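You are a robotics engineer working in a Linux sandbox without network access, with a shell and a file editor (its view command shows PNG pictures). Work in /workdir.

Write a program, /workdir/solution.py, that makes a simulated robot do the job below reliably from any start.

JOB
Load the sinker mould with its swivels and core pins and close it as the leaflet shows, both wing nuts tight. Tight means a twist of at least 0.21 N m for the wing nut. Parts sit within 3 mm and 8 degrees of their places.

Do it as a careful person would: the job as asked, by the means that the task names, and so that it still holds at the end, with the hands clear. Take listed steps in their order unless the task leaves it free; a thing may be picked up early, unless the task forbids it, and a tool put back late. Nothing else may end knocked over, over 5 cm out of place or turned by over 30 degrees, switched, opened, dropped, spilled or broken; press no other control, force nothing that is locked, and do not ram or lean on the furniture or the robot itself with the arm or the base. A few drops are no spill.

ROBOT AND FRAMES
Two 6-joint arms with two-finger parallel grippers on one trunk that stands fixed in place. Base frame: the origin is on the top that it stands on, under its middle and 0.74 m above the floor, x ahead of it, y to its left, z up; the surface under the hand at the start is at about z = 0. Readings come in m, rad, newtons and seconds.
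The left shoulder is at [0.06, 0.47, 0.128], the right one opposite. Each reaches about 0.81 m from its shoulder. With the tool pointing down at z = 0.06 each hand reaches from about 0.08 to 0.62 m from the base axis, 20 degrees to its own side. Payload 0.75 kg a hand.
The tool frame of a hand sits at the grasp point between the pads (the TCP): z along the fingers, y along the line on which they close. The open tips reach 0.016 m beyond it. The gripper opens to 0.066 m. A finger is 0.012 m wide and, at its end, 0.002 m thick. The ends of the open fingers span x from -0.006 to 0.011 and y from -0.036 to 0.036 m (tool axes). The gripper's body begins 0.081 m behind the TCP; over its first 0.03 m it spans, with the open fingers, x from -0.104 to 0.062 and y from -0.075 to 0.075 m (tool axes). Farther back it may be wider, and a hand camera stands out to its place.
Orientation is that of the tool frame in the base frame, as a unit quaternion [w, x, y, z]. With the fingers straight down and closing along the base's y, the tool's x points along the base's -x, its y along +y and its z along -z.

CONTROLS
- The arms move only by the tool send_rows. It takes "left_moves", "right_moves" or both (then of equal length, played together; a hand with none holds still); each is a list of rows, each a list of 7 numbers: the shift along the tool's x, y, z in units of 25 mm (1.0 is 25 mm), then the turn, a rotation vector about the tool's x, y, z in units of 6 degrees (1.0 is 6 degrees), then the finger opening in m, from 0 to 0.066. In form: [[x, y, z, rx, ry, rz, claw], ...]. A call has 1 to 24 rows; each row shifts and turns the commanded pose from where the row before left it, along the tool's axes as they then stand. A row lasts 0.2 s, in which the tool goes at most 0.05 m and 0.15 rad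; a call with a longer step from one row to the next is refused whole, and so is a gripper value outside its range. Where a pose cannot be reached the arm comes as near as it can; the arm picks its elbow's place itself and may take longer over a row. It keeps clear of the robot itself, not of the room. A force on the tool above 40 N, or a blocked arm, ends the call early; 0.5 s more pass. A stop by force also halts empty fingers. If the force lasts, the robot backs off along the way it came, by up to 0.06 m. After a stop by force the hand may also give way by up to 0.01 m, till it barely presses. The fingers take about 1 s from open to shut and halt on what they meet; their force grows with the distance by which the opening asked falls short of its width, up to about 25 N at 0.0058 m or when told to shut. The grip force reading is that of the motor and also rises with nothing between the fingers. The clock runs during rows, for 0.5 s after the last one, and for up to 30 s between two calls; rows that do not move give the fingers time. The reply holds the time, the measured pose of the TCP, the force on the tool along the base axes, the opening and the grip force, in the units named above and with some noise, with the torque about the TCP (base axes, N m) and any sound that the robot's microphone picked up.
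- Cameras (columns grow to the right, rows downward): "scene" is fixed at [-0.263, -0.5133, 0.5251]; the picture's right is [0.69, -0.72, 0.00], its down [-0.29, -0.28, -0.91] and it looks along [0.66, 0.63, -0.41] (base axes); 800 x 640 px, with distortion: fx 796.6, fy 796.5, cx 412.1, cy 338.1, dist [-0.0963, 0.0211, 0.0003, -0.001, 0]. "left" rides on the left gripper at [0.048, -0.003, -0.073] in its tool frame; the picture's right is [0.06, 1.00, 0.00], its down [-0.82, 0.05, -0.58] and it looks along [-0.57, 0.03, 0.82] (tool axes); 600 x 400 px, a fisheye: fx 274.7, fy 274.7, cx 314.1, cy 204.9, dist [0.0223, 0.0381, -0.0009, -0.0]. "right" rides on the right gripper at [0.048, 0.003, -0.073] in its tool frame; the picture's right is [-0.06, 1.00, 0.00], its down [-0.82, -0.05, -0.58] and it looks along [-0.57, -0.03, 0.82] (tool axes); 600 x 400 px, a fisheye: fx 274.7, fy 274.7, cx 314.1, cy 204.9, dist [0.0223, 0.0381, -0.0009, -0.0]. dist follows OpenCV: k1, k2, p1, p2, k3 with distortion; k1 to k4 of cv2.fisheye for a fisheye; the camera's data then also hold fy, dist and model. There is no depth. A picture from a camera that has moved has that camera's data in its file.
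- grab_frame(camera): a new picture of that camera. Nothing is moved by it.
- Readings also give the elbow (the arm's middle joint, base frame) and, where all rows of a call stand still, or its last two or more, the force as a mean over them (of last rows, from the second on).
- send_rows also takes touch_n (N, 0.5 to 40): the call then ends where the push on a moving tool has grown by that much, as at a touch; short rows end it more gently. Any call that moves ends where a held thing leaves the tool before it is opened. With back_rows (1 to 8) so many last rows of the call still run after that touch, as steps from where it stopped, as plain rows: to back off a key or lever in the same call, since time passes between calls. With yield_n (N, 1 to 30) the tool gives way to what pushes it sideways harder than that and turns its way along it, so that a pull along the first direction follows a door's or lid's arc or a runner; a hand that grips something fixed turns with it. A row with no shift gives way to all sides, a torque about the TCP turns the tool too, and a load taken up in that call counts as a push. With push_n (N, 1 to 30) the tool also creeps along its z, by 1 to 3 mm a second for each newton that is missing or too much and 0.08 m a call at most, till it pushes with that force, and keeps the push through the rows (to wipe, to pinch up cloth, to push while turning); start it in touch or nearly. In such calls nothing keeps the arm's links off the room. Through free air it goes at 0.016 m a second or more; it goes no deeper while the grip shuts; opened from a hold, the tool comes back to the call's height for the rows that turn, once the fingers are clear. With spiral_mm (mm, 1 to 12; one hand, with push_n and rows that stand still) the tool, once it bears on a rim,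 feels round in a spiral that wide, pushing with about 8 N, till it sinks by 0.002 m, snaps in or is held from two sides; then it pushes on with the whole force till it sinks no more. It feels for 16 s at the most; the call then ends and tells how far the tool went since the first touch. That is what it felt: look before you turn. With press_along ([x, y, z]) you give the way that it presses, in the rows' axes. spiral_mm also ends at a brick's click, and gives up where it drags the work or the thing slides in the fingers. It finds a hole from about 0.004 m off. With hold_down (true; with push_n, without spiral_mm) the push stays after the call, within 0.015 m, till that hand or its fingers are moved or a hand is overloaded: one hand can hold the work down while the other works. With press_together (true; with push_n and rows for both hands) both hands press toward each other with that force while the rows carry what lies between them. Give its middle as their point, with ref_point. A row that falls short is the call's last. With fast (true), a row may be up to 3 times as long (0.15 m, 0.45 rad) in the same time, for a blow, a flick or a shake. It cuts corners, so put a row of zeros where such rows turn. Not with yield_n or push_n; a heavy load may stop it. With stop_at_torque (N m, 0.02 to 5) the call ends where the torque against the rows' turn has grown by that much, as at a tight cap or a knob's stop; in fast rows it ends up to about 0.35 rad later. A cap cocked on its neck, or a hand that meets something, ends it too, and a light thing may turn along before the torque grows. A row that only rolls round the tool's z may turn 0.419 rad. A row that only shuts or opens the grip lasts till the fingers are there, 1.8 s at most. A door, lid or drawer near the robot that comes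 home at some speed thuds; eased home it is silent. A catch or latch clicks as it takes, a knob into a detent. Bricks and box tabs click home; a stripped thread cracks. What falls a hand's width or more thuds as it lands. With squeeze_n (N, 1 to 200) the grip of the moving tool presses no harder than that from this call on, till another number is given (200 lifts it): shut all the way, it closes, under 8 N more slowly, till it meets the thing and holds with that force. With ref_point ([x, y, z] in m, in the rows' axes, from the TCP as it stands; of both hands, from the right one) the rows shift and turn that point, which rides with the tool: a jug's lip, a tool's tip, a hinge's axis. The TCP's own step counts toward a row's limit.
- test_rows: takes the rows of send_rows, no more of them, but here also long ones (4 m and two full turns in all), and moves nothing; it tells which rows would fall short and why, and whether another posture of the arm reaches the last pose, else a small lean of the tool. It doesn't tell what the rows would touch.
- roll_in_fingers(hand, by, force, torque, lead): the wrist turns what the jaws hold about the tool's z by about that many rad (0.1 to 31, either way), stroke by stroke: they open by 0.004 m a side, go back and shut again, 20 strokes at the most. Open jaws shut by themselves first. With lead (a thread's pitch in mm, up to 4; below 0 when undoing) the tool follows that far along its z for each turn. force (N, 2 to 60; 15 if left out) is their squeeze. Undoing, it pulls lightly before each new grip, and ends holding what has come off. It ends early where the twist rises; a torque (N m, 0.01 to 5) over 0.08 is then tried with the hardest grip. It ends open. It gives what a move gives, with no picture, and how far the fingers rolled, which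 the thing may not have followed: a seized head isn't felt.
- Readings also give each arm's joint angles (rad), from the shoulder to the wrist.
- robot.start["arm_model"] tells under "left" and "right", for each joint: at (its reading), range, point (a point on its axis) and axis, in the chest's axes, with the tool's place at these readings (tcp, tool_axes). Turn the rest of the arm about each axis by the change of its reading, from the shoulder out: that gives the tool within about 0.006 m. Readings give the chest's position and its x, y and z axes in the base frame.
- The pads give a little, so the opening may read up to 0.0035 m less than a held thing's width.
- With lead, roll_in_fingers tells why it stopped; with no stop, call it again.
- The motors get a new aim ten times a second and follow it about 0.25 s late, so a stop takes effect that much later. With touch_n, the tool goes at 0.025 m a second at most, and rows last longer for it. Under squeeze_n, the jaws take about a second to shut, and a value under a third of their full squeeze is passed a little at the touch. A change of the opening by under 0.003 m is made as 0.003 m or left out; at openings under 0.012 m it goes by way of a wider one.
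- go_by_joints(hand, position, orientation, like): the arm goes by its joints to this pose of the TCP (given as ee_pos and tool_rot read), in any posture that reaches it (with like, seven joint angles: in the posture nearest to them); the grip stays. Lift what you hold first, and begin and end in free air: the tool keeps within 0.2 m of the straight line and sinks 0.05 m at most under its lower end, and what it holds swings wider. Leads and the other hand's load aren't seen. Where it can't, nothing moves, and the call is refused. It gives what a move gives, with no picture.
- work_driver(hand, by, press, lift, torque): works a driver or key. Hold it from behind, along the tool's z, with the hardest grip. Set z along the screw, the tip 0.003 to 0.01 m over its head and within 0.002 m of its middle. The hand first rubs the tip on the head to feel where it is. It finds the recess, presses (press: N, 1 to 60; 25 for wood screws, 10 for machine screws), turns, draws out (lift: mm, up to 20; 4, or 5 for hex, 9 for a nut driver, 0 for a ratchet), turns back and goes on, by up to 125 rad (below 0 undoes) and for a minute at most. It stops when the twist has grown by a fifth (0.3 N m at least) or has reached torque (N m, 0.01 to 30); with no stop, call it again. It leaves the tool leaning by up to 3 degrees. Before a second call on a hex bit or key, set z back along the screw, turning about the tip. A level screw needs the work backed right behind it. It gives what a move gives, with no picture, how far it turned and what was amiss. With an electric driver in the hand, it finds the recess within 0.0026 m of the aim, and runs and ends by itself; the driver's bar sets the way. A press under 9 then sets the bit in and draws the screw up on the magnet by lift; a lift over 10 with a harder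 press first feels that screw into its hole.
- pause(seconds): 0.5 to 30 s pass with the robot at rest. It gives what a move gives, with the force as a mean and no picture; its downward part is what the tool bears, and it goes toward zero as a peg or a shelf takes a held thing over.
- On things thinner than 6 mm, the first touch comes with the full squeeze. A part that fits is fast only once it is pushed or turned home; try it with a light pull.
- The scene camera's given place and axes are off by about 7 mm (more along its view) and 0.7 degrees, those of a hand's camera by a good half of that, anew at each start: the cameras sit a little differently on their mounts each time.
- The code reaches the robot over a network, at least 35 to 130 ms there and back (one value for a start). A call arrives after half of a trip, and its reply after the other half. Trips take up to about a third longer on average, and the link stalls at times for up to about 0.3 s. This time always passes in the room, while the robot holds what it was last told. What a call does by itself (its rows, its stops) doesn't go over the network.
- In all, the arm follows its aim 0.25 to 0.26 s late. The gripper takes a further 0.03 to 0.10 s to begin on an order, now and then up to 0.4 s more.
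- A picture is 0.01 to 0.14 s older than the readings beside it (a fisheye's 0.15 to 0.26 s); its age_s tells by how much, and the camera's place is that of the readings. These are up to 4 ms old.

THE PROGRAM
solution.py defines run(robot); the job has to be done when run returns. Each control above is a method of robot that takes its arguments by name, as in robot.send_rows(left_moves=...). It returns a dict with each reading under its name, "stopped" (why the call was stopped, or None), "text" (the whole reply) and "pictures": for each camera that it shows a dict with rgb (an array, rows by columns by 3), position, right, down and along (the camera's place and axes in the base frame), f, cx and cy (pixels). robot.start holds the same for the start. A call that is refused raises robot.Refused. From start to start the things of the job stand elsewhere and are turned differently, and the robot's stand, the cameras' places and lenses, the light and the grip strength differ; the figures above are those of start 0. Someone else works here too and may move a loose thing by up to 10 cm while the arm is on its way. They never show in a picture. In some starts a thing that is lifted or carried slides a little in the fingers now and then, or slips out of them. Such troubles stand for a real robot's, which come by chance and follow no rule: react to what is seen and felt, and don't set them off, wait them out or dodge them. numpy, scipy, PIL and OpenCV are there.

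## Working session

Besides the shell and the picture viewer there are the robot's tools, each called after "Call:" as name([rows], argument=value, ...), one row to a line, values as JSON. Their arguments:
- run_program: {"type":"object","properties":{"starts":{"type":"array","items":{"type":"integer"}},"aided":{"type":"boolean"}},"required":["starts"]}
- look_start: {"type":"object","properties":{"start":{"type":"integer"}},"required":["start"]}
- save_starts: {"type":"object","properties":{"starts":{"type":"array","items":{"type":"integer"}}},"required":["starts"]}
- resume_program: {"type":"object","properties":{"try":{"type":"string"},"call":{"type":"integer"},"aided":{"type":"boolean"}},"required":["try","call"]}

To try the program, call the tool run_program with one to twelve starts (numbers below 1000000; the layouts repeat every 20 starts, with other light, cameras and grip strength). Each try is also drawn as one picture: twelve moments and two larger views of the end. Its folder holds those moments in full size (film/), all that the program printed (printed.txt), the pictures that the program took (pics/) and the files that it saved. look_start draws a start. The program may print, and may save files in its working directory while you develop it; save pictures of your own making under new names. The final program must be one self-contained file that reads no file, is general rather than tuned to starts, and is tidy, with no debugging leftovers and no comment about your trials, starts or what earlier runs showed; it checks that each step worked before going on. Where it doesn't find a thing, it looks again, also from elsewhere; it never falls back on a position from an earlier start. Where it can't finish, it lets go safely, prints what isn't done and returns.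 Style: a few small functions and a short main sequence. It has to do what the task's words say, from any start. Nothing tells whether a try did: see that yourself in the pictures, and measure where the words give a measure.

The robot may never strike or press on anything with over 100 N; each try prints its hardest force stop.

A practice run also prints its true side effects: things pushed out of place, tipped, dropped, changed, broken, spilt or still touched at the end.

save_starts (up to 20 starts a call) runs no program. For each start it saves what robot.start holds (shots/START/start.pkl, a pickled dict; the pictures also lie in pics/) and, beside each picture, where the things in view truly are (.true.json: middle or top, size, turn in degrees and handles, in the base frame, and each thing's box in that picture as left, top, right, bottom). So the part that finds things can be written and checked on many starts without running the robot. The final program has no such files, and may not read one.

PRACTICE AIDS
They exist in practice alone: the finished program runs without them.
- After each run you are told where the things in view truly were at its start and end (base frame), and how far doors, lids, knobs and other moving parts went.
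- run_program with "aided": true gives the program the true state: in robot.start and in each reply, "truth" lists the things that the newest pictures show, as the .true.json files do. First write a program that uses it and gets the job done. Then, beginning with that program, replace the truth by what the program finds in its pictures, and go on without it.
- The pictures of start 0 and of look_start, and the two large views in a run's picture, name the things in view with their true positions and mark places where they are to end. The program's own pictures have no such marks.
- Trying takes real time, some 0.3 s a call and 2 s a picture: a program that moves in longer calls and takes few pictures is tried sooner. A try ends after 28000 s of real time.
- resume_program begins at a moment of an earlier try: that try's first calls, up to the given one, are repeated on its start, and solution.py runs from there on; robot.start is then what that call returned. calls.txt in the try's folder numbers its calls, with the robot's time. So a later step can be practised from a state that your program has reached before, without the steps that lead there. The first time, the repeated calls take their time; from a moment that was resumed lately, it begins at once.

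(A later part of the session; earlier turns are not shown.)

```bash
cd /workdir && cat src/30_vision.py src/35_terrain.py src/40_kinematics.py src/45_gauge.py
```

```text
# -------------------------------------------------------------------- vision

CHANNELS = np.array([[0.33, 0.9, -0.6], [0.34, 0, 1.2], [0.33, -0.9, -0.6]], np.float32)


class Picture:
    """One camera picture with its lens, prepared for finding edges."""

    def __init__(self, shot):
        self.rgb = np.asarray(shot["rgb"], np.uint8)
        self.size = np.array(self.rgb.shape[1::-1])
        self.focal = np.array([shot["f"], shot.get("fy", shot["f"])])
        self.centre = np.array([shot["cx"], shot["cy"]]) - 0.5
        self.dist = np.asarray(shot.get("dist", np.zeros(5)), float)
        self.fisheye = shot.get("model") == "fisheye"
        axes = Rotation.from_matrix(np.c_[shot["right"], shot["down"], shot["along"]]).as_matrix()
        self.told = pose(1000 * np.asarray(shot["position"]), axes)
        self.camera = self.told
        self.screens = []
        column, row = np.meshgrid(*map(np.arange, self.size))
        off_axis = np.hypot((column - self.centre[0]) / self.focal[0], (row - self.centre[1]) / self.focal[1])
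        self.frame = np.pad((off_axis < 1.08)[6:-6, 6:-6], 6).astype(np.uint8)
        self.clear = self.frame
        self.light = cv2.GaussianBlur(self.rgb.mean(2, dtype=np.float32), (0, 0), 3) + 12
        self.gradients = {}

    def to_pixels(self, points):
        """Pixels of points that are given in the camera's own frame."""
        if self.fisheye:
            r = np.hypot(points[..., 0], points[..., 1]) + 1e-9
            a = np.arctan2(r, points[..., 2])
            scale = a * np.polyval(np.r_[self.dist[3::-1], 1], a * a) / r
        else:
            depth = np.maximum(points[..., 2], 1e-3)
            r2 = np.minimum((points[..., 0] ** 2 + points[..., 1] ** 2) / depth ** 2, 2)
            scale = (1 + r2 * (self.dist[0] + r2 * self.dist[1])) / depth
        return points[..., :2] * scale[..., None] * self.focal + self.centre

    def project(self, points):
        return self.to_pixels(apply(inv(self.camera), points))

    def rays(self, pixels):
        """Directions, in the frame that the camera is placed in, of the rays through pixels."""
        lens = np.array([[self.focal[0], 0, self.centre[0]], [0, self.focal[1], self.centre[1]], [0, 0, 1]])
        flat = np.asarray(pixels, float).reshape(-1, 1, 2)
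        flat = (cv2.fisheye.undistortPoints(flat, lens, self.dist[:4]) if self.fisheye
                else cv2.undistortPoints(flat, lens, self.dist))[:, 0]
        return unit(np.c_[flat, np.ones(len(flat))]) @ self.camera[:3, :3].T

    def on_level(self, pixels, z):
        rays, eye = self.rays(pixels), self.camera[:3, 3]
        return eye + rays * (z - eye[2]) / rays[:, 2:]

    def cover(self, things, grown=3):
        """The pixels that the (shape, pose) pairs in things take up."""
        mask = np.zeros_like(self.frame)
        for shape, T in things:
            for skin in shape.skins:
                local = apply(inv(self.camera) @ T, skin)
                local = local[local[:, 2] > 0.15 * np.hypot(local[:, 0], local[:, 1])]
                if len(local) > 2:
                    cv2.fillConvexPoly(mask, cv2.convexHull(self.to_pixels(local).round().astype(np.int32)), 1)
        return cv2.dilate(mask, np.ones((2 * grown + 1,) * 2, np.uint8))

    def screen(self, things):
        """Notes what rides with the camera and blocks its view."""
        self.screens = [(shape, inv(self.camera) @ T) for shape, T in things]
        self.clear = self.frame & ~self.cover(things)

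    def gradient(self, blur):
        """Gradients along columns and rows of the brightness and of two colour channels."""
        if blur not in self.gradients:
            mixed = cv2.GaussianBlur(self.rgb.astype(np.float32) @ CHANNELS, (0, 0), blur)
            mixed[..., 1:] = cv2.GaussianBlur(mixed[..., 1:], (0, 0), 0.6)
            self.gradients[blur] = [cv2.Sobel(mixed, -1, *d, scale=np.hypot(blur, 1) / 8) for d in ((1, 0), (0, 1))]
        return self.gradients[blur]

    def contrast(self, pixels, normals, blur, lit_at=None):
        """How clearly an edge with these normals runs through these pixels, from 0 to 1."""
        gx, gy = (sample(g, pixels) for g in self.gradient(blur))
        nx, ny = normals[..., :1], normals[..., 1:]
        over = np.linalg.norm(gx * nx + gy * ny, axis=-1)
        along = np.linalg.norm(gy * nx - gx * ny, axis=-1)
        light = sample(self.light, pixels if lit_at is None else lit_at)
        strength = np.maximum((over - 0.7 * along) / light - 0.008, 0)
        return strength / (strength + 0.05)


def sample(image, pixels):
    if pixels.size == 0:
        return np.zeros(pixels.shape[:-1] + image.shape[2:], image.dtype)
    spots = pixels.reshape(-1, pixels.shape[-2], 2).astype(np.float32)
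    values = cv2.remap(image, spots, None, cv2.INTER_LINEAR, borderMode=cv2.BORDER_REPLICATE)
    return values.reshape(pixels.shape[:-1] + image.shape[2:])


def visible_edges(picture, things, others=(), mask=None):
    """Edge points and tangents of the (shape, pose) pairs in things that show within mask, past the others."""
    eye, points, tangents = picture.camera[:3, 3], [], []
    for shape, T in things:
        p, t = shape.edges(apply(inv(T), eye))
        points.append(apply(T, p))
        tangents.append(t @ T[:3, :3].T)
    points, tangents = np.vstack(points), np.vstack(tangents)
    pixels = picture.project(points)
    side_on = np.abs((unit(points - eye) * tangents).sum(1)) < 0.97
    keep = np.flatnonzero((sample(picture.clear if mask is None else mask, pixels) > 0) & side_on)
    for group, grown in ((others, 0.3), (things, -0.15)):
        for shape, T in group:
            keep = keep[~shape.hides(apply(inv(T), eye), apply(inv(T), points[keep]), grown)]
    heading = picture.project(points[keep] + 0.1 * tangents[keep]) - pixels[keep]
    cells = np.c_[pixels[keep] // 3, np.arctan2(heading[:, 1], heading[:, 0]) % np.pi // 0.8]
    keep = keep[np.unique(cells, axis=0, return_index=True)[1]]
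    return points[keep], tangents[keep]


def image_edges(picture, points, tangents):
    """Pixels and unit normals of edge points that are given in the camera's frame."""
    pixels = picture.to_pixels(points)
    heading = unit(picture.to_pixels(points + 0.1 * tangents) - pixels)
    return pixels, heading[..., ::-1] * (-1, 1)


def edge_score(picture, points, tangents, motions, blur, mask):
    """Mean contrast under the edge points for each of several motions of them."""
    scores = []
    for chunk in np.array_split(inv(picture.camera) @ np.asarray(motions), len(motions) // 200 + 1):
        turned = chunk[:, :3, :3].transpose(0, 2, 1)
        pixels, normals = image_edges(picture, points @ turned + chunk[:, None, :3, 3], tangents @ turned)
        scores.append((picture.contrast(pixels, normals, blur) * sample(mask, pixels)).mean(1))
    return np.concatenate(scores)


def edge_offsets(picture, pixels, normals, reach):
    """For each edge point the offset along its normal to the likeliest edge, and its contrast."""
    steps = np.arange(-np.ceil(reach) - 1, np.ceil(reach) + 1.1, 0.5)
    profile = picture.contrast(pixels[:, None] + steps[:, None] * normals[:, None], normals[:, None],
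                               0.7 if reach < 4 else 1.2, pixels[:, None])
    before, here, after = profile[:, :-2], profile[:, 1:-1], profile[:, 2:]
    peaks = np.where((here >= before) & (here > after), here, 0)
    best = (peaks * np.exp(-(steps[1:-1] / reach) ** 2)).argmax(1)[:, None]
    wide = np.pad(profile, ((0, 0), (1, 1)), mode="edge")
    b, h, a = (np.take_along_axis(wide, best + k, 1)[:, 0] for k in (0, 2, 4))
    fine = np.clip((b - a) / np.minimum(2 * (b - 2 * h + a), -1e-6), -0.5, 0.5)
    return steps[best[:, 0] + 1] + fine, np.take_along_axis(peaks, best, 1)[:, 0]


def edge_equations(picture, points, tangents, frame, reach):
    """Normal equations for the twist, taken in frame, that lays the points on the picture's edges.

    Also gives the share of the points that lie on an edge, in the direction where it is least.
    """
    if len(points) == 0:
        return np.zeros((6, 6)), np.zeros(6), 0.0
    to_camera = inv(picture.camera)
    local = apply(to_camera, points)
    pixels, normals = image_edges(picture, local, tangents @ to_camera[:3, :3].T)
    offsets, strength = edge_offsets(picture, pixels, normals, reach)
    weights = strength * np.clip(1 - (offsets / (1.2 * reach)) ** 2, 0, 1) ** 2 / max(1.0, reach / 1.5) ** 2
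    axes = (to_camera @ frame)[:3, :3]
    slope = np.stack([((picture.to_pixels(local + 0.01 * a) - pixels) * normals).sum(1) / 0.01 for a in axes.T], 1)
    J = np.c_[slope, np.cross(apply(inv(frame), points), slope)]
    matched = normals[(strength > 0.2) & (np.abs(offsets) < 1.2)]
    shares = np.linalg.eigvals(np.linalg.solve(normals.T @ normals + np.eye(2), matched.T @ matched)).real
    return (J.T * weights) @ J, (J.T * weights) @ offsets, shares.min()


def fit_edges(views, start, sigma, reaches=(6, 4, 3, 2, 1.5, 1.5), prior=None):
    """Refines the pose of a thing on its edges.

    views lists (picture, points, tangents) with the edges in the thing's frame; sigma gives how far
    (mm along and degrees about the thing's axes) it may be from prior. Returns the pose, the share
    of the points that lie on an edge, and the pose's information matrix.
    """
    T, prior = start, start if prior is None else prior
    stiffness = np.diag(1 / np.r_[sigma[:3], np.radians(sigma[3:])] ** 2)
    for reach in reaches:
        H, g, matched = stiffness.copy(), stiffness @ untwist(inv(T) @ prior), 0
        for picture, points, tangents in views:
            dH, dg, share = edge_equations(picture, apply(T, points), tangents @ T[:3, :3].T, T, reach)
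            H, g, matched = H + dH, g + dg, matched + share * len(points)
        T = T @ twist(np.linalg.solve(H, g))
    return T, matched / max(1, sum(len(view[1]) for view in views)), H


# ------------------------------------------------------------------- terrain

class Terrain:
    """A height map of the table, one cell to the mm, and copies of it grown by several margins."""

    CORNER, CELLS = np.array([-460, -760]), (860, 1520)
    MARGINS = (0, 1, 2, 4, 7, 12, 20)

    def __init__(self, things):
        heights = np.zeros(self.CELLS, np.float32)
        for shape, T in things:
            for (planes, _, _), skin in zip(shape.hulls, shape.skins):
                self.raise_to(heights, planes @ inv(T), apply(T, skin))
        self.heights = heights
        self.grown = np.array([cv2.dilate(heights, np.ones((2 * m + 1,) * 2, np.uint8)) + m for m in self.MARGINS])

    def raise_to(self, heights, planes, skin):
        low, high = self.cell(skin.min(0)), self.cell(skin.max(0)) + 1
        cells = np.stack(np.meshgrid(*map(np.arange, low, high), indexing="ij"), -1) + self.CORNER
        room = 0.2 - cells @ planes[:, :2].T - planes[:, 3]
        slope = np.where(np.abs(planes[:, 2]) < 1e-4, 1e-4, planes[:, 2])
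        top, bottom = (room / slope)[..., slope > 0].min(-1), (room / slope)[..., slope < 0].max(-1)
        window = heights[low[0]:high[0], low[1]:high[1]]
        np.maximum(window, np.where(top > bottom, top - 0.2, 0), out=window)

    def cell(self, points):
        return np.clip(np.rint(points[..., :2] - self.CORNER).astype(int), 0, np.subtract(self.CELLS, 1))

    def height(self, points):
        return self.heights[tuple(np.moveaxis(self.cell(points), -1, 0))]

    def is_bare(self, points):
        """Whether nothing stands on the board under or near these points."""
        i, j = self.cell(points).T
        return self.grown[5, i, j].max() < BOARD_TOP + self.MARGINS[5] + 1 and self.heights[i, j].min() > 1

    def crowding(self, points, levels):
        """How deep the points reach into the margins of these levels, at worst, for each set of points."""
        i, j = np.moveaxis(self.cell(points), -1, 0)
        return np.maximum(self.grown[np.minimum(levels, len(self.MARGINS) - 1), i, j] - points[..., 2], 0).max(-1)


def hand_points(opening):
    """Points on the hand's outside in the tool's frame, and the level of margin that each needs."""
    points, levels = [], []
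    for back, level in ((0, 0), (2, 0), (5, 0), (9, 1), (14, 1), (20, 2), (28, 2), (37, 2), (48, 3), (60, 3), (75, 3)):
        xs = np.linspace(-1.1 - 0.37 * min(back, 75), min(8.3 + 0.21 * back, 22), 4 + back // 8)
        for y in np.linspace(0.1 * back, 2 + 0.46 * back, 2 + back // 14):
            points += [(x, side * (y + opening / 2), TIP_Z - back) for x in xs for side in SIDES]
        levels += [level] * (len(points) - len(levels))
    points += [(x, y, -81) for x in np.linspace(-40, 62, 9) for y in np.linspace(-75, 75, 12)]
    points += [(x, y, -86) for x in np.linspace(-104, -50, 5) for y in np.linspace(-40, 40, 7)]
    points += [(x, y, -115) for x in (-104, -20, 62) for y in (-45, 0, 45)]
    points += [(45 * np.cos(a), 45 * np.sin(a), z) for a in np.arange(8) * np.pi / 4 for z in (-150, -200, -230)]
    return np.array(points), np.array(levels + [3] * (len(points) - len(levels)))


# ---------------------------------------------------------------- kinematics
# Joints: waist, shoulder, elbow, forearm roll, wrist pitch, wrist roll. Poses are taken from the shoulder.

UPPER_ARM, FOREARM, HAND = np.array([59.55, 0, 300]), 300.0, 199.75
TOOL_AXES = np.array([[0.0, 0, 1], [0, 1, 0], [-1, 0, 0]])
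LIMITS = np.array([(-3.0, 3.0), (-0.45, 1.19), (-1.18, 1.45), (-2.3, 2.3), (0.25, 2.15), (-3.0, 3.0)])


def rotations(axis, angles):
    return Rotation.from_rotvec(np.reshape(angles, (-1, 1)) * axis).as_matrix().reshape(np.shape(angles) + (3, 3))


def linkage(joints):
    """The elbow, the wrist and the tool's pose for one or many sets of joint angles."""
    q = np.moveaxis(np.asarray(joints, float), -1, 0)
    R = rotations(Z, q[0]) @ rotations(Y, q[1])
    elbow = R @ UPPER_ARM
    R = R @ rotations(Y, q[2])
    wrist = elbow + FOREARM * R[..., 0]
    R = R @ rotations(X, q[3]) @ rotations(Y, q[4]) @ rotations(X, q[5]) @ TOOL_AXES
    T = np.zeros(R.shape[:-2] + (4, 4))
    T[..., :3, :3], T[..., :3, 3], T[..., 3, 3] = R, wrist + HAND * R[..., 2], 1
    return elbow, wrist, T


def forward(joints):
    return linkage(joints)[2]


def backward(T):
    """Joint angles for one or many tool poses; a pose out of reach gives a straight elbow."""
    wrist = T[..., :3, 3] - HAND * T[..., :3, 2]
    d, upper = np.linalg.norm(wrist, axis=-1), np.linalg.norm(UPPER_ARM)
    waist, rise = np.arctan2(wrist[..., 1], wrist[..., 0]), np.arcsin(wrist[..., 2] / d)
    at_shoulder, at_wrist = (np.arccos(np.clip((a * a + d * d - b * b) / (2 * a * d), -1, 1))
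                             for a, b in ((upper, FOREARM), (FOREARM, upper)))
    shoulder, dip = np.arctan2(UPPER_ARM[2], UPPER_ARM[0]) - rise - at_shoulder, at_wrist - rise
    W = np.swapaxes(rotations(Z, waist) @ rotations(Y, dip), -1, -2) @ T[..., :3, :3] @ TOOL_AXES.T
    return np.stack([waist, shoulder, dip - shoulder, np.arctan2(W[..., 1, 0], -W[..., 2, 0]),
                     np.arccos(np.clip(W[..., 0, 0], -1, 1)), np.arctan2(W[..., 0, 1], W[..., 0, 2])], -1)


def slack(joints):
    """How far, in rad, the joint that is nearest to its limit stays from it."""
    return np.minimum(joints - LIMITS[:, 0], LIMITS[:, 1] - joints).min(-1)


def jacobian(joints):
    """The tool's twist, in its own frame, for each joint's turn."""
    back = inv(forward(joints))
    return np.array([untwist(back @ T) for T in forward(joints + 1e-5 * np.eye(6))]).T / 1e-5


def moments(joints, load):
    """What gravity does to each joint (N m), with a load in N at the fingers."""
    elbow, wrist, T = linkage(joints)
    tool, outward = T[:3, 3], np.array([np.cos(joints[0]), np.sin(joints[0]), 0])
    masses = ((elbow / 2, 7.0), ((elbow + wrist) / 2, 8.0), (wrist + 0.4 * (tool - wrist), 8.0), (tool, load))
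    pitch = np.cross(Z, outward)
    along = unit(wrist - elbow)
    axes = (pitch, pitch, along, unit(np.cross(along, T[:3, 2])))
    torques = [sum(np.cross(at - pivot, -weight * Z) @ axis for at, weight in masses[first:])
               for pivot, axis, first in zip((0, elbow, wrist, wrist), axes, (0, 1, 2, 2))]
    return np.r_[0, torques, 0] / 1000


# --------------------------------------------------------------- calibration

MOUNTS = {"left": twist((47.8, -2.9, -73.5, -0.4901, -0.4613, 1.4605)),
          "right": twist((47.7, 2.9, -73.9, -0.4695, -0.4980, 1.5752))}


def find_mount(side, pictures, openings):
    """Where the camera sits on the hand, from the edges of the fingers at several openings."""
    views = []
    for picture, opening in zip(pictures, openings):
        picture.camera, fingers = MOUNTS[side], fingers_at(np.eye(4), opening)
        views.append((picture, np.vstack([apply(T, s.points) for s, T in fingers]),
                      np.vstack([s.tangents for s, _ in fingers])))
    motions = np.array([shift(x, y, z) for x in np.arange(-12, 12.1, 1.5) for y in np.arange(-9, 9.1, 1.5)
                        for z in range(-14, 15, 2)])
    scores = sum(edge_score(*view, motions, 2.5, view[0].frame) for view in views)
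    T, share, _ = fit_edges(views, motions[scores.argmax()], (4, 3, 4, 0.25, 0.25, 0.25), prior=np.eye(4))
    return inv(T) @ MOUNTS[side], share


class Gauge:
    """A Kalman filter for where an arm stands in the board's frame and what its joint readings lack."""

    SPREAD = np.r_[12, 12, 5, 0.006, 0.006, 0.02, 0.005, 0.02, 0.02, 0.04, 0.04, 0.04]
    DRIFT = np.r_[0.5, 0.5, 0.5, np.full(3, 5e-4), np.full(6, 1.5e-3)]

    def __init__(self, stand, mount):
        self.stand, self.mount, self.offsets = stand, mount, np.zeros(6)
        self.covariance = np.diag(self.SPREAD ** 2)
        self.last = None

    def camera(self, reading, change=np.zeros(12)):
        return self.stand @ twist(change[:6]) @ forward(reading + self.offsets + change[6:]) @ self.mount

    def slopes(self, reading, change=np.zeros(12)):
        """The camera's twist, in its own frame, for a change in each entry of the state."""
        back = inv(self.camera(reading, change))
        return np.array([untwist(back @ self.camera(reading, change + d)) for d in 1e-5 * np.eye(12)]).T / 1e-5

    def loosen(self, amount):
        self.covariance = self.covariance + amount * np.diag(self.DRIFT ** 2)

    def guesses(self, picture, reading, things):
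        """Changes of the state that are worth refining: the best of a grid over its doubt."""
        picture.camera = self.camera(reading)
        points, tangents = visible_edges(picture, things)
        if len(points) < 20:
            return []
        chosen = np.random.default_rng(0).permutation(len(points))[:300]
        points, tangents = points[chosen], tangents[chosen]
        root, slopes = np.linalg.cholesky(self.covariance), self.slopes(reading)
        local = apply(inv(picture.camera), points)
        flows = [(picture.to_pixels(apply(twist(0.01 * v), local)) - picture.to_pixels(local)).ravel() / 0.01
                 for v in (slopes @ root).T]
        directions, spreads, _ = np.linalg.svd(np.array(flows) / np.sqrt(len(points)), full_matrices=False)
        counts = np.minimum(np.floor(2.6 * spreads[:4] / 5), (50, 12, 4, 2)).astype(int)
        grid = np.stack(np.meshgrid(*[np.arange(-n, n + 1) * 5.0 for n in counts]), -1).reshape(-1, 4)
        grid = grid[np.linalg.norm(grid / spreads[:4], axis=1) < 3.3]
        changes = (grid / spreads[:4]) @ (root @ directions[:, :4]).T
        motions = picture.camera @ twists(-changes @ slopes.T) @ inv(picture.camera)
        scores, best = edge_score(picture, points, tangents, motions, 2.5, picture.clear), []
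        while len(best) < 3 and scores.max() > 0:
            best.append(scores.argmax())
            scores[np.linalg.norm(grid - grid[best[-1]], axis=1) < 9] = 0
        return list(changes[best])

    def refine(self, picture, reading, things, change, rounds):
        stiffness = np.linalg.inv(self.covariance)
        for reaches in rounds:
            picture.camera = self.camera(reading, change)
            points, tangents = visible_edges(picture, things)
            slopes = self.slopes(reading, change)
            for reach in reaches:
                picture.camera = self.camera(reading, change)
                H, g, share = edge_equations(picture, points, tangents, picture.camera, reach)
                H = stiffness + slopes.T @ H @ slopes
                change = change + np.linalg.solve(H, -slopes.T @ g - stiffness @ change)
        return share, change, H

    def match(self, picture, reading, things):
        """The share of edges that the best fit explains, its change of state and its information."""
        fits = [self.refine(picture, reading, things, change, ((8, 6, 5, 4), (4, 3, 3, 2, 2, 1.5, 1.5)))
                for change in self.guesses(picture, reading, things)]
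        return max(fits, key=lambda fit: fit[0], default=(0, np.zeros(12), None))

    def update(self, picture, reading, things, needed=0.45):
        """Places the picture's camera by the things that it shows, and learns from that."""
        self.loosen(0.05 + (0 if self.last is None else min(np.linalg.norm(reading - self.last), 1.5)))
        self.last = reading
        share, change, H = self.match(picture, reading, things)
        if share >= needed:
            self.stand, self.offsets = self.stand @ twist(change[:6]), self.offsets + change[6:]
            self.covariance = np.linalg.inv(H)
        picture.camera = self.camera(reading)
        return share
```

```bash
cd /workdir && cat src/50_arm.py src/60_cell.py src/70_moves.py; cat dev/dbg.py dev/t1.py dev/plantest.py build.py dev/mont.py
```

```text
# ----------------------------------------------------------------------- arm

OPEN = 66.0
PAD = np.array([PAD_X, 0, TIP_Z - 4])
SAG = np.array([0, 2.3, 2.3, 6, 6, 0]) / 1000       # rad that each joint gives to one N m


class Trouble(Exception):
    """A step did not work out as planned."""


class Arm:
    """Drives one arm in the board's frame, making up for its joints' sag and offsets."""

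    def __init__(self, robot, side):
        self.robot, self.side = robot, side
        start = robot.start
        self.shoulder = shift(*1000 * np.add(start["chest position"], start["arm_model"][side]["point"][1]))
        self.gauge = Gauge(self.shoulder, MOUNTS[side])
        self.aim, self.asked = None, OPEN
        self.part, self.held = None, None
        self.read(start)

    def read(self, reply):
        axes = Rotation.from_quat(np.roll(reply[self.side + "_tool_rot"], -1)).as_matrix()
        self.reading = backward(inv(self.shoulder) @ pose(1000 * np.array(reply[self.side + "_ee_pos"]), axes))
        self.opening = 1000 * reply[self.side + "_opening"]
        self.reply = reply

    @property
    def joints(self):
        return self.reading + self.gauge.offsets

    @property
    def tool(self):
        return self.gauge.stand @ forward(self.joints)

    def joints_for(self, tool):
        return backward(inv(self.gauge.stand) @ tool)

    def aim_for(self, joints):
        return joints - self.gauge.offsets - SAG * moments(joints, self.part.kind.weight if self.part else 0)

    def take_over(self):
        """Sets the motors' aim afresh, to where the arm is."""
        self.aim = self.aim_for(self.joints)
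        T = self.shoulder @ forward(self.aim)
        self.read(self.robot.go_by_joints(hand=self.side, position=(T[:3, 3] / 1000).tolist(),
                                          orientation=np.roll(Rotation.from_matrix(T[:3, :3]).as_quat(), 1).tolist()))

    def send(self, aims, **options):
        """Plays joint aims, a row for each."""
        poses = forward(np.vstack([self.aim, aims]))
        steps = [untwist(inv(A) @ B) for A, B in zip(poses, poses[1:])]
        rows = [np.r_[s[:3] / 25, np.degrees(s[3:]) / 6, self.asked / 1000].round(6).tolist() for s in steps]
        for first in range(0, len(rows), 24):
            self.read(self.robot.send_rows(**{self.side + "_moves": rows[first:first + 24]}, **options))
            if self.reply["stopped"]:
                self.take_over()
                raise Trouble(f"the {self.side} arm was stopped")
        self.aim = aims[-1]

    def swing(self, corners, pace=1.0):
        """Runs along straight lines in joint space through corners, easing in and out."""
        corners = [self.aim] + [self.aim_for(corner) for corner in corners]
        line = np.vstack([np.linspace(a, b, 8, False) for a, b in zip(corners, corners[1:])] + corners[-1:])
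        poses = forward(line)
        steps = np.array([difference(A, B) for A, B in zip(poses, poses[1:])]) / (38, 7.5)
        rows = np.r_[0, np.cumsum(steps.max(1) + 1e-6)]
        n = int(rows[-1] / pace) + 4
        speed = np.minimum(np.minimum(np.arange(1, n + 1), np.arange(n, 0, -1)), 4)
        along = np.cumsum(speed) / speed.sum() * rows[-1]
        self.send(np.array([np.interp(along, rows, column) for column in line.T]).T)

    def glide(self, tool, pace=0.15):
        """Goes to tool along a straight line."""
        start = self.tool
        way = untwist(inv(start) @ tool)
        n = 1 + int(np.linalg.norm(way[:3]) / 15)
        self.swing(list(self.joints_for(start @ twists(np.outer(np.arange(1, n + 1) / n, way)))), pace)

    def nudge(self, *ways):
        """Shifts the aim by each of these ways in turn, a row for each."""
        steps = np.cumsum(ways, axis=0) @ self.tool[:3, :3]
        self.send(backward(np.array([forward(self.aim) @ shift(*step) for step in steps])))

    def settle(self, tool, within, point=PAD, tries=25):
        """Brings a point of the tool, from above, to where it is at tool: within so many mm level and in height."""
        for _ in range(tries):
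            miss = apply(tool, point) - apply(self.tool, point)
            off = np.hypot(*miss[:2])
            if off < within[0] and abs(miss[2]) < within[1]:
                return True
            sink = np.clip(-miss[2] - max(off - 1.5 * within[0], 0), min(-miss[2], 0), 2.5)
            self.nudge((*np.clip(0.7 * miss[:2], -2, 2), -max(sink, -2)))
        return False

    def feel_in(self, force, spiral):
        """Presses the held part straight down, feeling round for its seat."""
        rows = [[0] * 6 + [self.asked / 1000]] * 24
        self.read(self.robot.send_rows(**{self.side + "_moves": rows}, push_n=force, spiral_mm=spiral,
                                       press_along=(-self.tool[2, :3]).tolist()))
        self.aim = self.aim_for(self.joints)

    def grip(self, opening, squeeze=None):
        self.asked = float(np.clip(opening, 0, OPEN))
        self.send([self.aim], **({"squeeze_n": squeeze} if squeeze else {}))

    def picture(self):
        return Picture(self.robot.grab_frame(camera=self.side)["pictures"][self.side])


# ---------------------------------------------------------------------- cell

DOWN = turn(Y, 180)
BOARD, LOWER, LEAFLET = make_board(), make_lower(), make_leaflet()
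MAST = Shape().lathe((0, 0, 0), Z, [(0, 55), (500, 55)])


@dataclass
class Carry:
    strain: float
    arm: Arm
    grasp: np.ndarray
    start: np.ndarray
    end: np.ndarray
    final: bool = True


class Cell:
    """The two arms and what is known of the things on the table."""

    def __init__(self, robot):
        self.arms = [Arm(robot, side) for side in ("left", "right")]
        self.parts = make_parts()
        self.lower = np.eye(4)
        self.leaflet = (make_leaflet(270), shift(172, -18))
        self.active = None

    def things(self, without=None):
        """The (shape, pose) pairs of all that stands on the board."""
        carried = [arm.part for arm in self.arms] + [without]
        return [(BOARD, np.eye(4)), (LOWER, self.lower)] + [
            part.thing for part in self.parts if part.pose is not None and part not in carried]

    def terrain(self, without=None):
        arm = self.arms[0]
        return Terrain(self.things(without) + [self.leaflet, (MAST, arm.gauge.stand @ inv(arm.shoulder))])

    def look(self, arm):
        """A picture from the hand's camera, placed in the board's frame."""
        picture = arm.picture()
        picture.camera = arm.gauge.mount
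        picture.screen(fingers_at(np.eye(4), arm.opening) + ([(arm.part.kind.shape, arm.held)] if arm.part else []))
        picture.share = arm.gauge.update(picture, arm.reading, self.things())
        picture.tool, picture.fingers = arm.tool, fingers_at(arm.tool, arm.opening)
        return picture

    def get_bearings(self, arm):
        """Finds where the camera sits on the hand and where the board lies."""
        arm.take_over()
        pictures, openings = [], []
        for opening in (14, 36, OPEN):
            arm.grip(opening)
            arm.send([arm.aim] * 2)
            pictures.append(arm.picture())
            openings.append(arm.opening)
        mount, _ = find_mount(arm.side, pictures, openings)
        picture = pictures[-1]
        picture.camera = mount
        picture.screen(fingers_at(np.eye(4), arm.opening))
        gauges = [Gauge(shift(-360, y) @ arm.shoulder, mount) for y in (-120, -60, 0, 60, 120)]
        for gauge in gauges:
            gauge.covariance[1, 1] = 30 ** 2
        shares = [gauge.update(picture, arm.reading, self.things(), 0) for gauge in gauges]
        arm.gauge = gauges[np.argmax(shares)]
        return max(shares)

    def strain(self, arm, tools, opening, terrain):
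        """How awkward each of these tool poses is; infinite where the arm cannot take it."""
        shape, tools = tools.shape[:-2], tools.reshape(-1, 4, 4)
        joints = arm.joints_for(tools)
        cost = np.full(len(tools), np.inf)
        ok = np.flatnonzero((slack(joints) > 0) & (tools[:, 2, 2] < -0.05))
        local, levels = hand_points(opening)
        points = local @ tools[ok, :3, :3].transpose(0, 2, 1) + tools[ok, None, :3, 3]
        hard, near, fair = (terrain.crowding(points, levels + k) for k in range(3))
        tilt, q = np.arccos(-tools[ok, 2, 2]), joints[ok]
        cost[ok] = (np.where(hard > 0, np.inf, 0) + 0.6 * np.minimum(near, 2) + 0.1 * np.minimum(fair, 3) + 1.5 * tilt ** 2
                    + 6 * np.maximum(0.3 - slack(q), 0) + 2 * np.maximum(-0.5 - q[:, 2], 0)
                    + 0.3 * q[:, 3] ** 2 + 0.03 * q[:, 5] ** 2)
        return cost.reshape(shape)

    def park(self, arm):
        self.travel(arm, arm.gauge.stand @ shift(340, 0, 90) @ DOWN)

    def use(self, arm):
        """Gets the other arm out of this one's way."""
        if self.active is not arm:
            self.park(self.arms[arm is self.arms[0]])
            self.active = arm

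    def travel(self, arm, tool):
        """Takes the hand to tool, over whatever is in the way."""
        terrain, (local, levels) = self.terrain(), hand_points(max(arm.opening, arm.asked))
        levels = np.maximum(levels + 1, 4)
        if arm.part:
            local = np.vstack([local] + [apply(arm.held, skin) for skin in arm.part.kind.shape.skins])
            levels = np.pad(levels, (0, len(local) - len(levels)), constant_values=4)
        end, ways = np.clip(arm.joints_for(tool), *LIMITS.T), []
        for level in (0, 70, 90, 110, 135, 160, 200):
            raised = [shift(z=max(level - T[2, 3], 0)) @ T for T in (arm.tool, tool)]
            corners = [np.clip(arm.joints_for(T), *LIMITS.T) for T in raised] + [end]
            for corner, q in zip(corners, (arm.joints, end)):
                corner[5] = q[5] if abs(corner[5] - q[5]) > 2 else corner[5]
            poses = arm.gauge.stand @ forward(np.linspace(corners[0], corners[1], 60))
            points = local @ poses[:, :3, :3].transpose(0, 2, 1) + poses[:, None, :3, 3]
            ways.append((terrain.crowding(points, levels).max(), level, corners))
            if ways[-1][0] == 0:
                break
        arm.swing(min(ways, key=lambda way: way[:2])[2], 0.6 if arm.part else 0.9)

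    def refit(self, shape, T, pictures, frame, sigma, others=(), reaches=(5, 3, 2, 1.5, 1.5)):
        """Refines a pose T in pictures; sigma is its doubt along and about the axes of frame."""
        moved = frame
        for some in (reaches[:2], reaches[2:]):
            views = []
            for picture in pictures:
                points, tangents = visible_edges(picture, [(shape, moved @ inv(frame) @ T)],
                                                 list(others) + picture.fingers, picture.frame)
                views.append((picture, apply(inv(moved), points), tangents @ moved[:3, :3]))
            moved, share, _ = fit_edges(views, moved, sigma, some, prior=frame)
        return moved @ inv(frame) @ T, share

    def plan(self, part, start, goal, terrain):
        """The carry that takes a part from start to goal with the least strain."""
        kind, plans = part.kind, []
        grasps = np.array(kind.alike)[:, None] @ np.array(kind.grasps)
        for arm in self.arms:
            take = self.strain(arm, start @ grasps, kind.width + 7, terrain)
            put = self.strain(arm, goal @ grasps, kind.width + 4, terrain)
            g = (take.min(0) + put.min(0)).argmin()
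            plans.append(Carry(take[:, g].min() + put[:, g].min(), arm, kind.grasps[g],
                               start @ kind.alike[take[:, g].argmin()], goal @ kind.alike[put[:, g].argmin()]))
        return min(plans, key=lambda plan: plan.strain)

    def next_carry(self, part):
        """The part's way to its goal, or to a free spot between the arms if that eases it."""
        terrain = self.terrain(part)
        direct = self.plan(part, part.pose, part.goal, terrain)
        options = [(direct.strain, direct)]
        if direct.strain > 1.5 and part.kind.rests:
            for x in (-110, -75):
                for y in range(-100, 101, 40):
                    spot = shift(x, y, BOARD_TOP) @ part.kind.rests[0]
                    if not terrain.is_bare(apply(spot, np.vstack(part.kind.shape.skins))):
                        continue
                    first, second = self.plan(part, part.pose, spot, terrain), self.plan(part, spot, part.goal, terrain)
                    first.final = False
                    options.append((first.strain + second.strain + 1, first))
        return min(options, key=lambda option: option[0])[1]


# --------------------------------------------------------------------- moves

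def level_frame(T):
    return pose(T[:3, 3])


def find_part(cell, part, pictures, doubt=3.0):
    """Refines the pose of a part that lies about where it is thought to."""
    sigma = (doubt, doubt, 0.4, 2, 2, 8)
    T, share = cell.refit(part.kind.shape, part.pose, pictures, level_frame(part.pose), sigma, cell.things(part))
    return T, share


def see_held(cell, arm, picture):
    """Refines where the part sits in the fingers."""
    T, share = cell.refit(arm.part.kind.shape, picture.tool @ arm.held, [picture], picture.tool @ shift(*PAD),
                          (0.7, 0.4, 1, 3, 5, 3), cell.things())
    arm.held = inv(picture.tool) @ T
    return share


def pick(cell, arm, part, grasp):
    kind = part.kind
    cell.use(arm)
    cell.travel(arm, shift(z=40) @ part.pose @ grasp)
    arm.grip(kind.width + 9)
    for height in (14, 2):
        part.pose, share = find_part(cell, part, [cell.look(arm)])
        arm.glide(shift(z=height) @ part.pose @ grasp)
    arm.settle(part.pose @ grasp, (0.8, 0.6))
    arm.grip(0, kind.squeeze)
    arm.send([arm.aim] * 3)
    held = inv(arm.tool) @ part.pose
    arm.part, arm.held = part, shift(y=-apply(held, apply(grasp, PAD))[1]) @ held
    see_held(cell, arm, cell.look(arm))
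    arm.glide(shift(z=35) @ arm.tool)
    see_held(cell, arm, cell.look(arm))


def put(cell, arm, goal, final):
    part, kind = arm.part, arm.part.kind
    entry = kind.entry if final else 0
    cell.travel(arm, shift(z=entry + 25) @ goal @ inv(arm.held))
    for height in (7, 2):
        picture = cell.look(arm)
        see_held(cell, arm, picture)
        lower, share = cell.refit(LOWER, cell.lower, [picture], level_frame(goal), (1, 1, 0.3, 0.2, 0.2, 0.4),
                                  [(kind.shape, arm.tool @ arm.held)])
        target = lower @ inv(cell.lower) @ goal @ inv(arm.held)
        point = arm.held[:3, 3]
        arm.glide(shift(z=entry + height) @ target)
    if entry > 5:
        arm.settle(shift(z=entry + 0.5) @ target, (0.6, 1.0), point)
        cell.look(arm)
        arm.feel_in(6, 3)
    else:
        arm.settle(shift(z=0.5) @ target, (0.6, 0.6), point)
    see_held(cell, arm, cell.look(arm))
    part.pose = arm.tool @ arm.held
    arm.grip(kind.width + 7)
    arm.part = None
    arm.glide(shift(z=30) @ arm.tool)
    arm.take_over()
    part.pose, share = find_part(cell, part, [cell.look(arm)])
import pickle,time,os,sys,traceback
np.set_printoptions(precision=2,suppress=True,linewidth=200)
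_LOG=open('log.txt','w'); _N=[0]; _PICS=[]; _T0=time.time()
def LOG(*a):
    print('%4d'%_N[0],*a,file=_LOG,flush=True)
def P6(T):
    v=untwist(T); return '[%.2f %.2f %.2f | %.1f %.1f %.1f]'%(*v[:3],*np.degrees(v[3:]))
class Counted:
    def __init__(s,r): s.r=r; s.start=r.start; s.Refused=r.Refused
    def __getattr__(s,n):
        def f(**k):
            _N[0]+=1
            out=getattr(s.r,n)(**k)
            if out.get('stopped'): LOG('STOPPED',n,out['stopped'],out['text'][:400])
            t=out.get('text','')
            if 'sound' in t or 'hear' in t: LOG('SOUND',[l for l in t.split('\n') if 'sound' in l or 'hear' in l])
            if 'truth' in out: s.truth=out['truth']
            return out
        return f
def _wrap(owner,name,after):
    f=getattr(owner,name) if not isinstance(owner,dict) else owner[name]
    def g(*a,**k):
        r=f(*a,**k); after(r,*a,**k); return r
    if isinstance(owner,dict): owner[name]=g
    else: setattr(owner,name,g)
def _draw(pic,things,others,color):
    if not hasattr(pic,'im'):
        pic.im=cv2.resize((255*(pic.rgb[...,::-1]/255.)**0.8).astype(np.uint8),None,fx=2,fy=2,interpolation=cv2.INTER_CUBIC); pic.n=_N[0]
    P,_=visible_edges(pic,things,others,pic.frame)
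    if len(P):
        for u in (pic.project(P)+0.5)*2-0.5: cv2.circle(pic.im,(int(u[0]*16),int(u[1]*16)),10,color,-1,cv2.LINE_AA,4)
    cv2.imwrite('o%04d.jpg'%pic.n,pic.im,[1,88])
def _look(pic,cell,arm,*a,**k):
    LOG('look',arm.side,'share %.2f'%pic.share,'tip',apply(arm.tool,PAD),'open %.1f'%arm.opening,'F',np.array(arm.reply[arm.side+'_ft_force']))
    _draw(pic,cell.things(),pic.fingers+([(arm.part.kind.shape,arm.tool@arm.held)] if arm.part else []),(0,255,0))
    pickle.dump(dict(camera=pic.camera,tool=pic.tool,opening=arm.opening,side=arm.side,mount=arm.gauge.mount,reading=arm.reading,held=arm.held if arm.part else None,
        part=cell.parts.index(arm.part) if arm.part else None,poses=[p.pose for p in cell.parts],lower=cell.lower),open('v%04d.pkl'%_N[0],'wb'))
_wrap(Cell,'look',_look)
def _refit(r,cell,shape,T,pictures,frame,*a,**k):
    LOG('  refit','lower' if shape is LOWER else 'part','share %.2f'%r[1],'moved',P6(inv(frame)@r[0]@inv(T)@frame),'at',r[0][:3,3],'z',r[0][:3,2])
    if shape is not LOWER: _draw(pictures[-1],[(shape,r[0])],pictures[-1].fingers,(255,0,255))
_wrap(Cell,'refit',_refit)
def _miss(tag):
    def f(r,arm,tool,*a,**k):
        p=a[1] if tag=='settle' and len(a)>1 else PAD; LOG('   ',tag,'to',apply(tool,p),'miss',apply(arm.tool,p)-apply(tool,p),'ang %.2f'%difference(arm.tool,tool)[1],r if r is not None else '')
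    return f
_wrap(Arm,'glide',_miss('glide')); _wrap(Arm,'settle',_miss('settle'))
_wrap(Cell,'travel',lambda r,c,arm,tool,*a,**k:_miss('travel')(r,arm,tool))
_wrap(Arm,'grip',lambda r,arm,*a,**k:LOG('    grip',a,'-> %.1f'%arm.opening,'force',arm.reply[arm.side+'_grasp_force']))
_wrap(Cell,'get_bearings',lambda r,c,arm:LOG('bearings',arm.side,r,P6(arm.gauge.stand@inv(arm.shoulder)),P6(inv(MOUNTS[arm.side])@arm.gauge.mount)))
_wrap(Arm,'feel_in',lambda r,arm,*a,**k:LOG('    feel_in',a,'part at',(arm.tool@arm.held)[:3,3],arm.reply['stopped'],[l for l in arm.reply['text'].split('\n') if not l.startswith(('left_','right_','chest'))]))
def guarded(f):
    def run(robot):
        try: f(Counted(robot))
        except Exception:
            LOG(traceback.format_exc()); print(traceback.format_exc()[-300:])
        print('calls',_N[0],'time %d'%(time.time()-_T0),'cpu %d'%time.process_time())
    return run
@guarded
def run(robot):
    cell=Cell(robot)
    for a in cell.arms: cell.get_bearings(a)
    for i in WHICH:
        part=cell.parts[i]
        for k in range(2):
            c=cell.next_carry(part); part.pose=c.start
            LOG('=====',part.kind.name,'%.2f'%c.strain,c.arm.side,P6(c.grasp),c.final,c.end[:3,3])
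            pick(cell,c.arm,part,c.grasp); put(cell,c.arm,c.end,c.final)
            if c.final: break
import sys; sys.path.insert(0,'/workdir/dev')
from tools import *
load('10','20','25','30','35','40','45','50','60')
class R: pass
YB={0:110,18:110,5:60,17:-40,13:-90}
def fake(st):
    r=R(); r.start=pickle.load(open(f'shots/{st}/start.pkl','rb')); c=Cell(r)
    for a in c.arms: a.gauge.stand=shift(-360,-YB.get(st,10))@a.shoulder
    return c
def desc(a,T): q=a.joints_for(T); return 'tilt %2d el %5.2f r %4.1f %4.1f'%(angle(T[:3,2],-Z),q[2],q[3],q[5])
if __name__=='__main__':
  for st in (1,0,13):
    c=fake(st); print('start',st)
    for p in c.parts[:10]:
      for k in range(2):
        t=time.time(); y=c.next_carry(p); a=y.arm
        print('%-12s %5.2f %-5s'%(p.kind.name,y.strain,a.side),desc(a,y.start@y.grasp),'|',desc(a,y.end@y.grasp),y.final or y.end[:2,3],'%.1fs'%(time.time()-t)); p.pose=y.end
        if y.final: break
import sys,glob
parts=sorted(glob.glob('/workdir/src/*.py'))
out=''.join(open(p).read() for p in parts)
for a in sys.argv[1:]:
    out+='\n\n'+(a if '=' in a else open(f'/workdir/dev/{a}.py').read())
open('/workdir/solution.py','w').write(out)
compile(out,'solution.py','exec'); print(len(out.splitlines()),'lines')
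import sys,glob,os
from PIL import Image,ImageDraw
def mont(files,out,cols=3,scale=1.0,crop=None,rot=False):
    ims=[]
    for f in files:
        im=Image.open(f).convert('RGB')
        if crop: im=im.crop(crop)
        if rot: im=im.rotate(180)
        im=im.resize((int(im.width*scale),int(im.height*scale)),Image.BICUBIC)
        ImageDraw.Draw(im).text((3,3),os.path.basename(f),fill=(255,255,0)); ims.append(im)
    w=max(i.width for i in ims);h=max(i.height for i in ims)
    W=Image.new('RGB',(w*min(cols,len(ims)),h*((len(ims)+cols-1)//cols)))
    for i,im in enumerate(ims): W.paste(im,((i%cols)*w,(i//cols)*h))
    W.save(out)
if __name__=='__main__':
    import argparse
    a=argparse.ArgumentParser();a.add_argument('f',nargs='+');a.add_argument('-o',default='/tmp/a.png');a.add_argument('-c',type=int,default=3);a.add_argument('-s',type=float,default=1);a.add_argument('-x');a.add_argument('-r',action='store_true')
    a=a.parse_args();mont(a.f,a.o,a.c,a.s,tuple(map(int,a.x.split(','))) if a.x else None,a.r)
```

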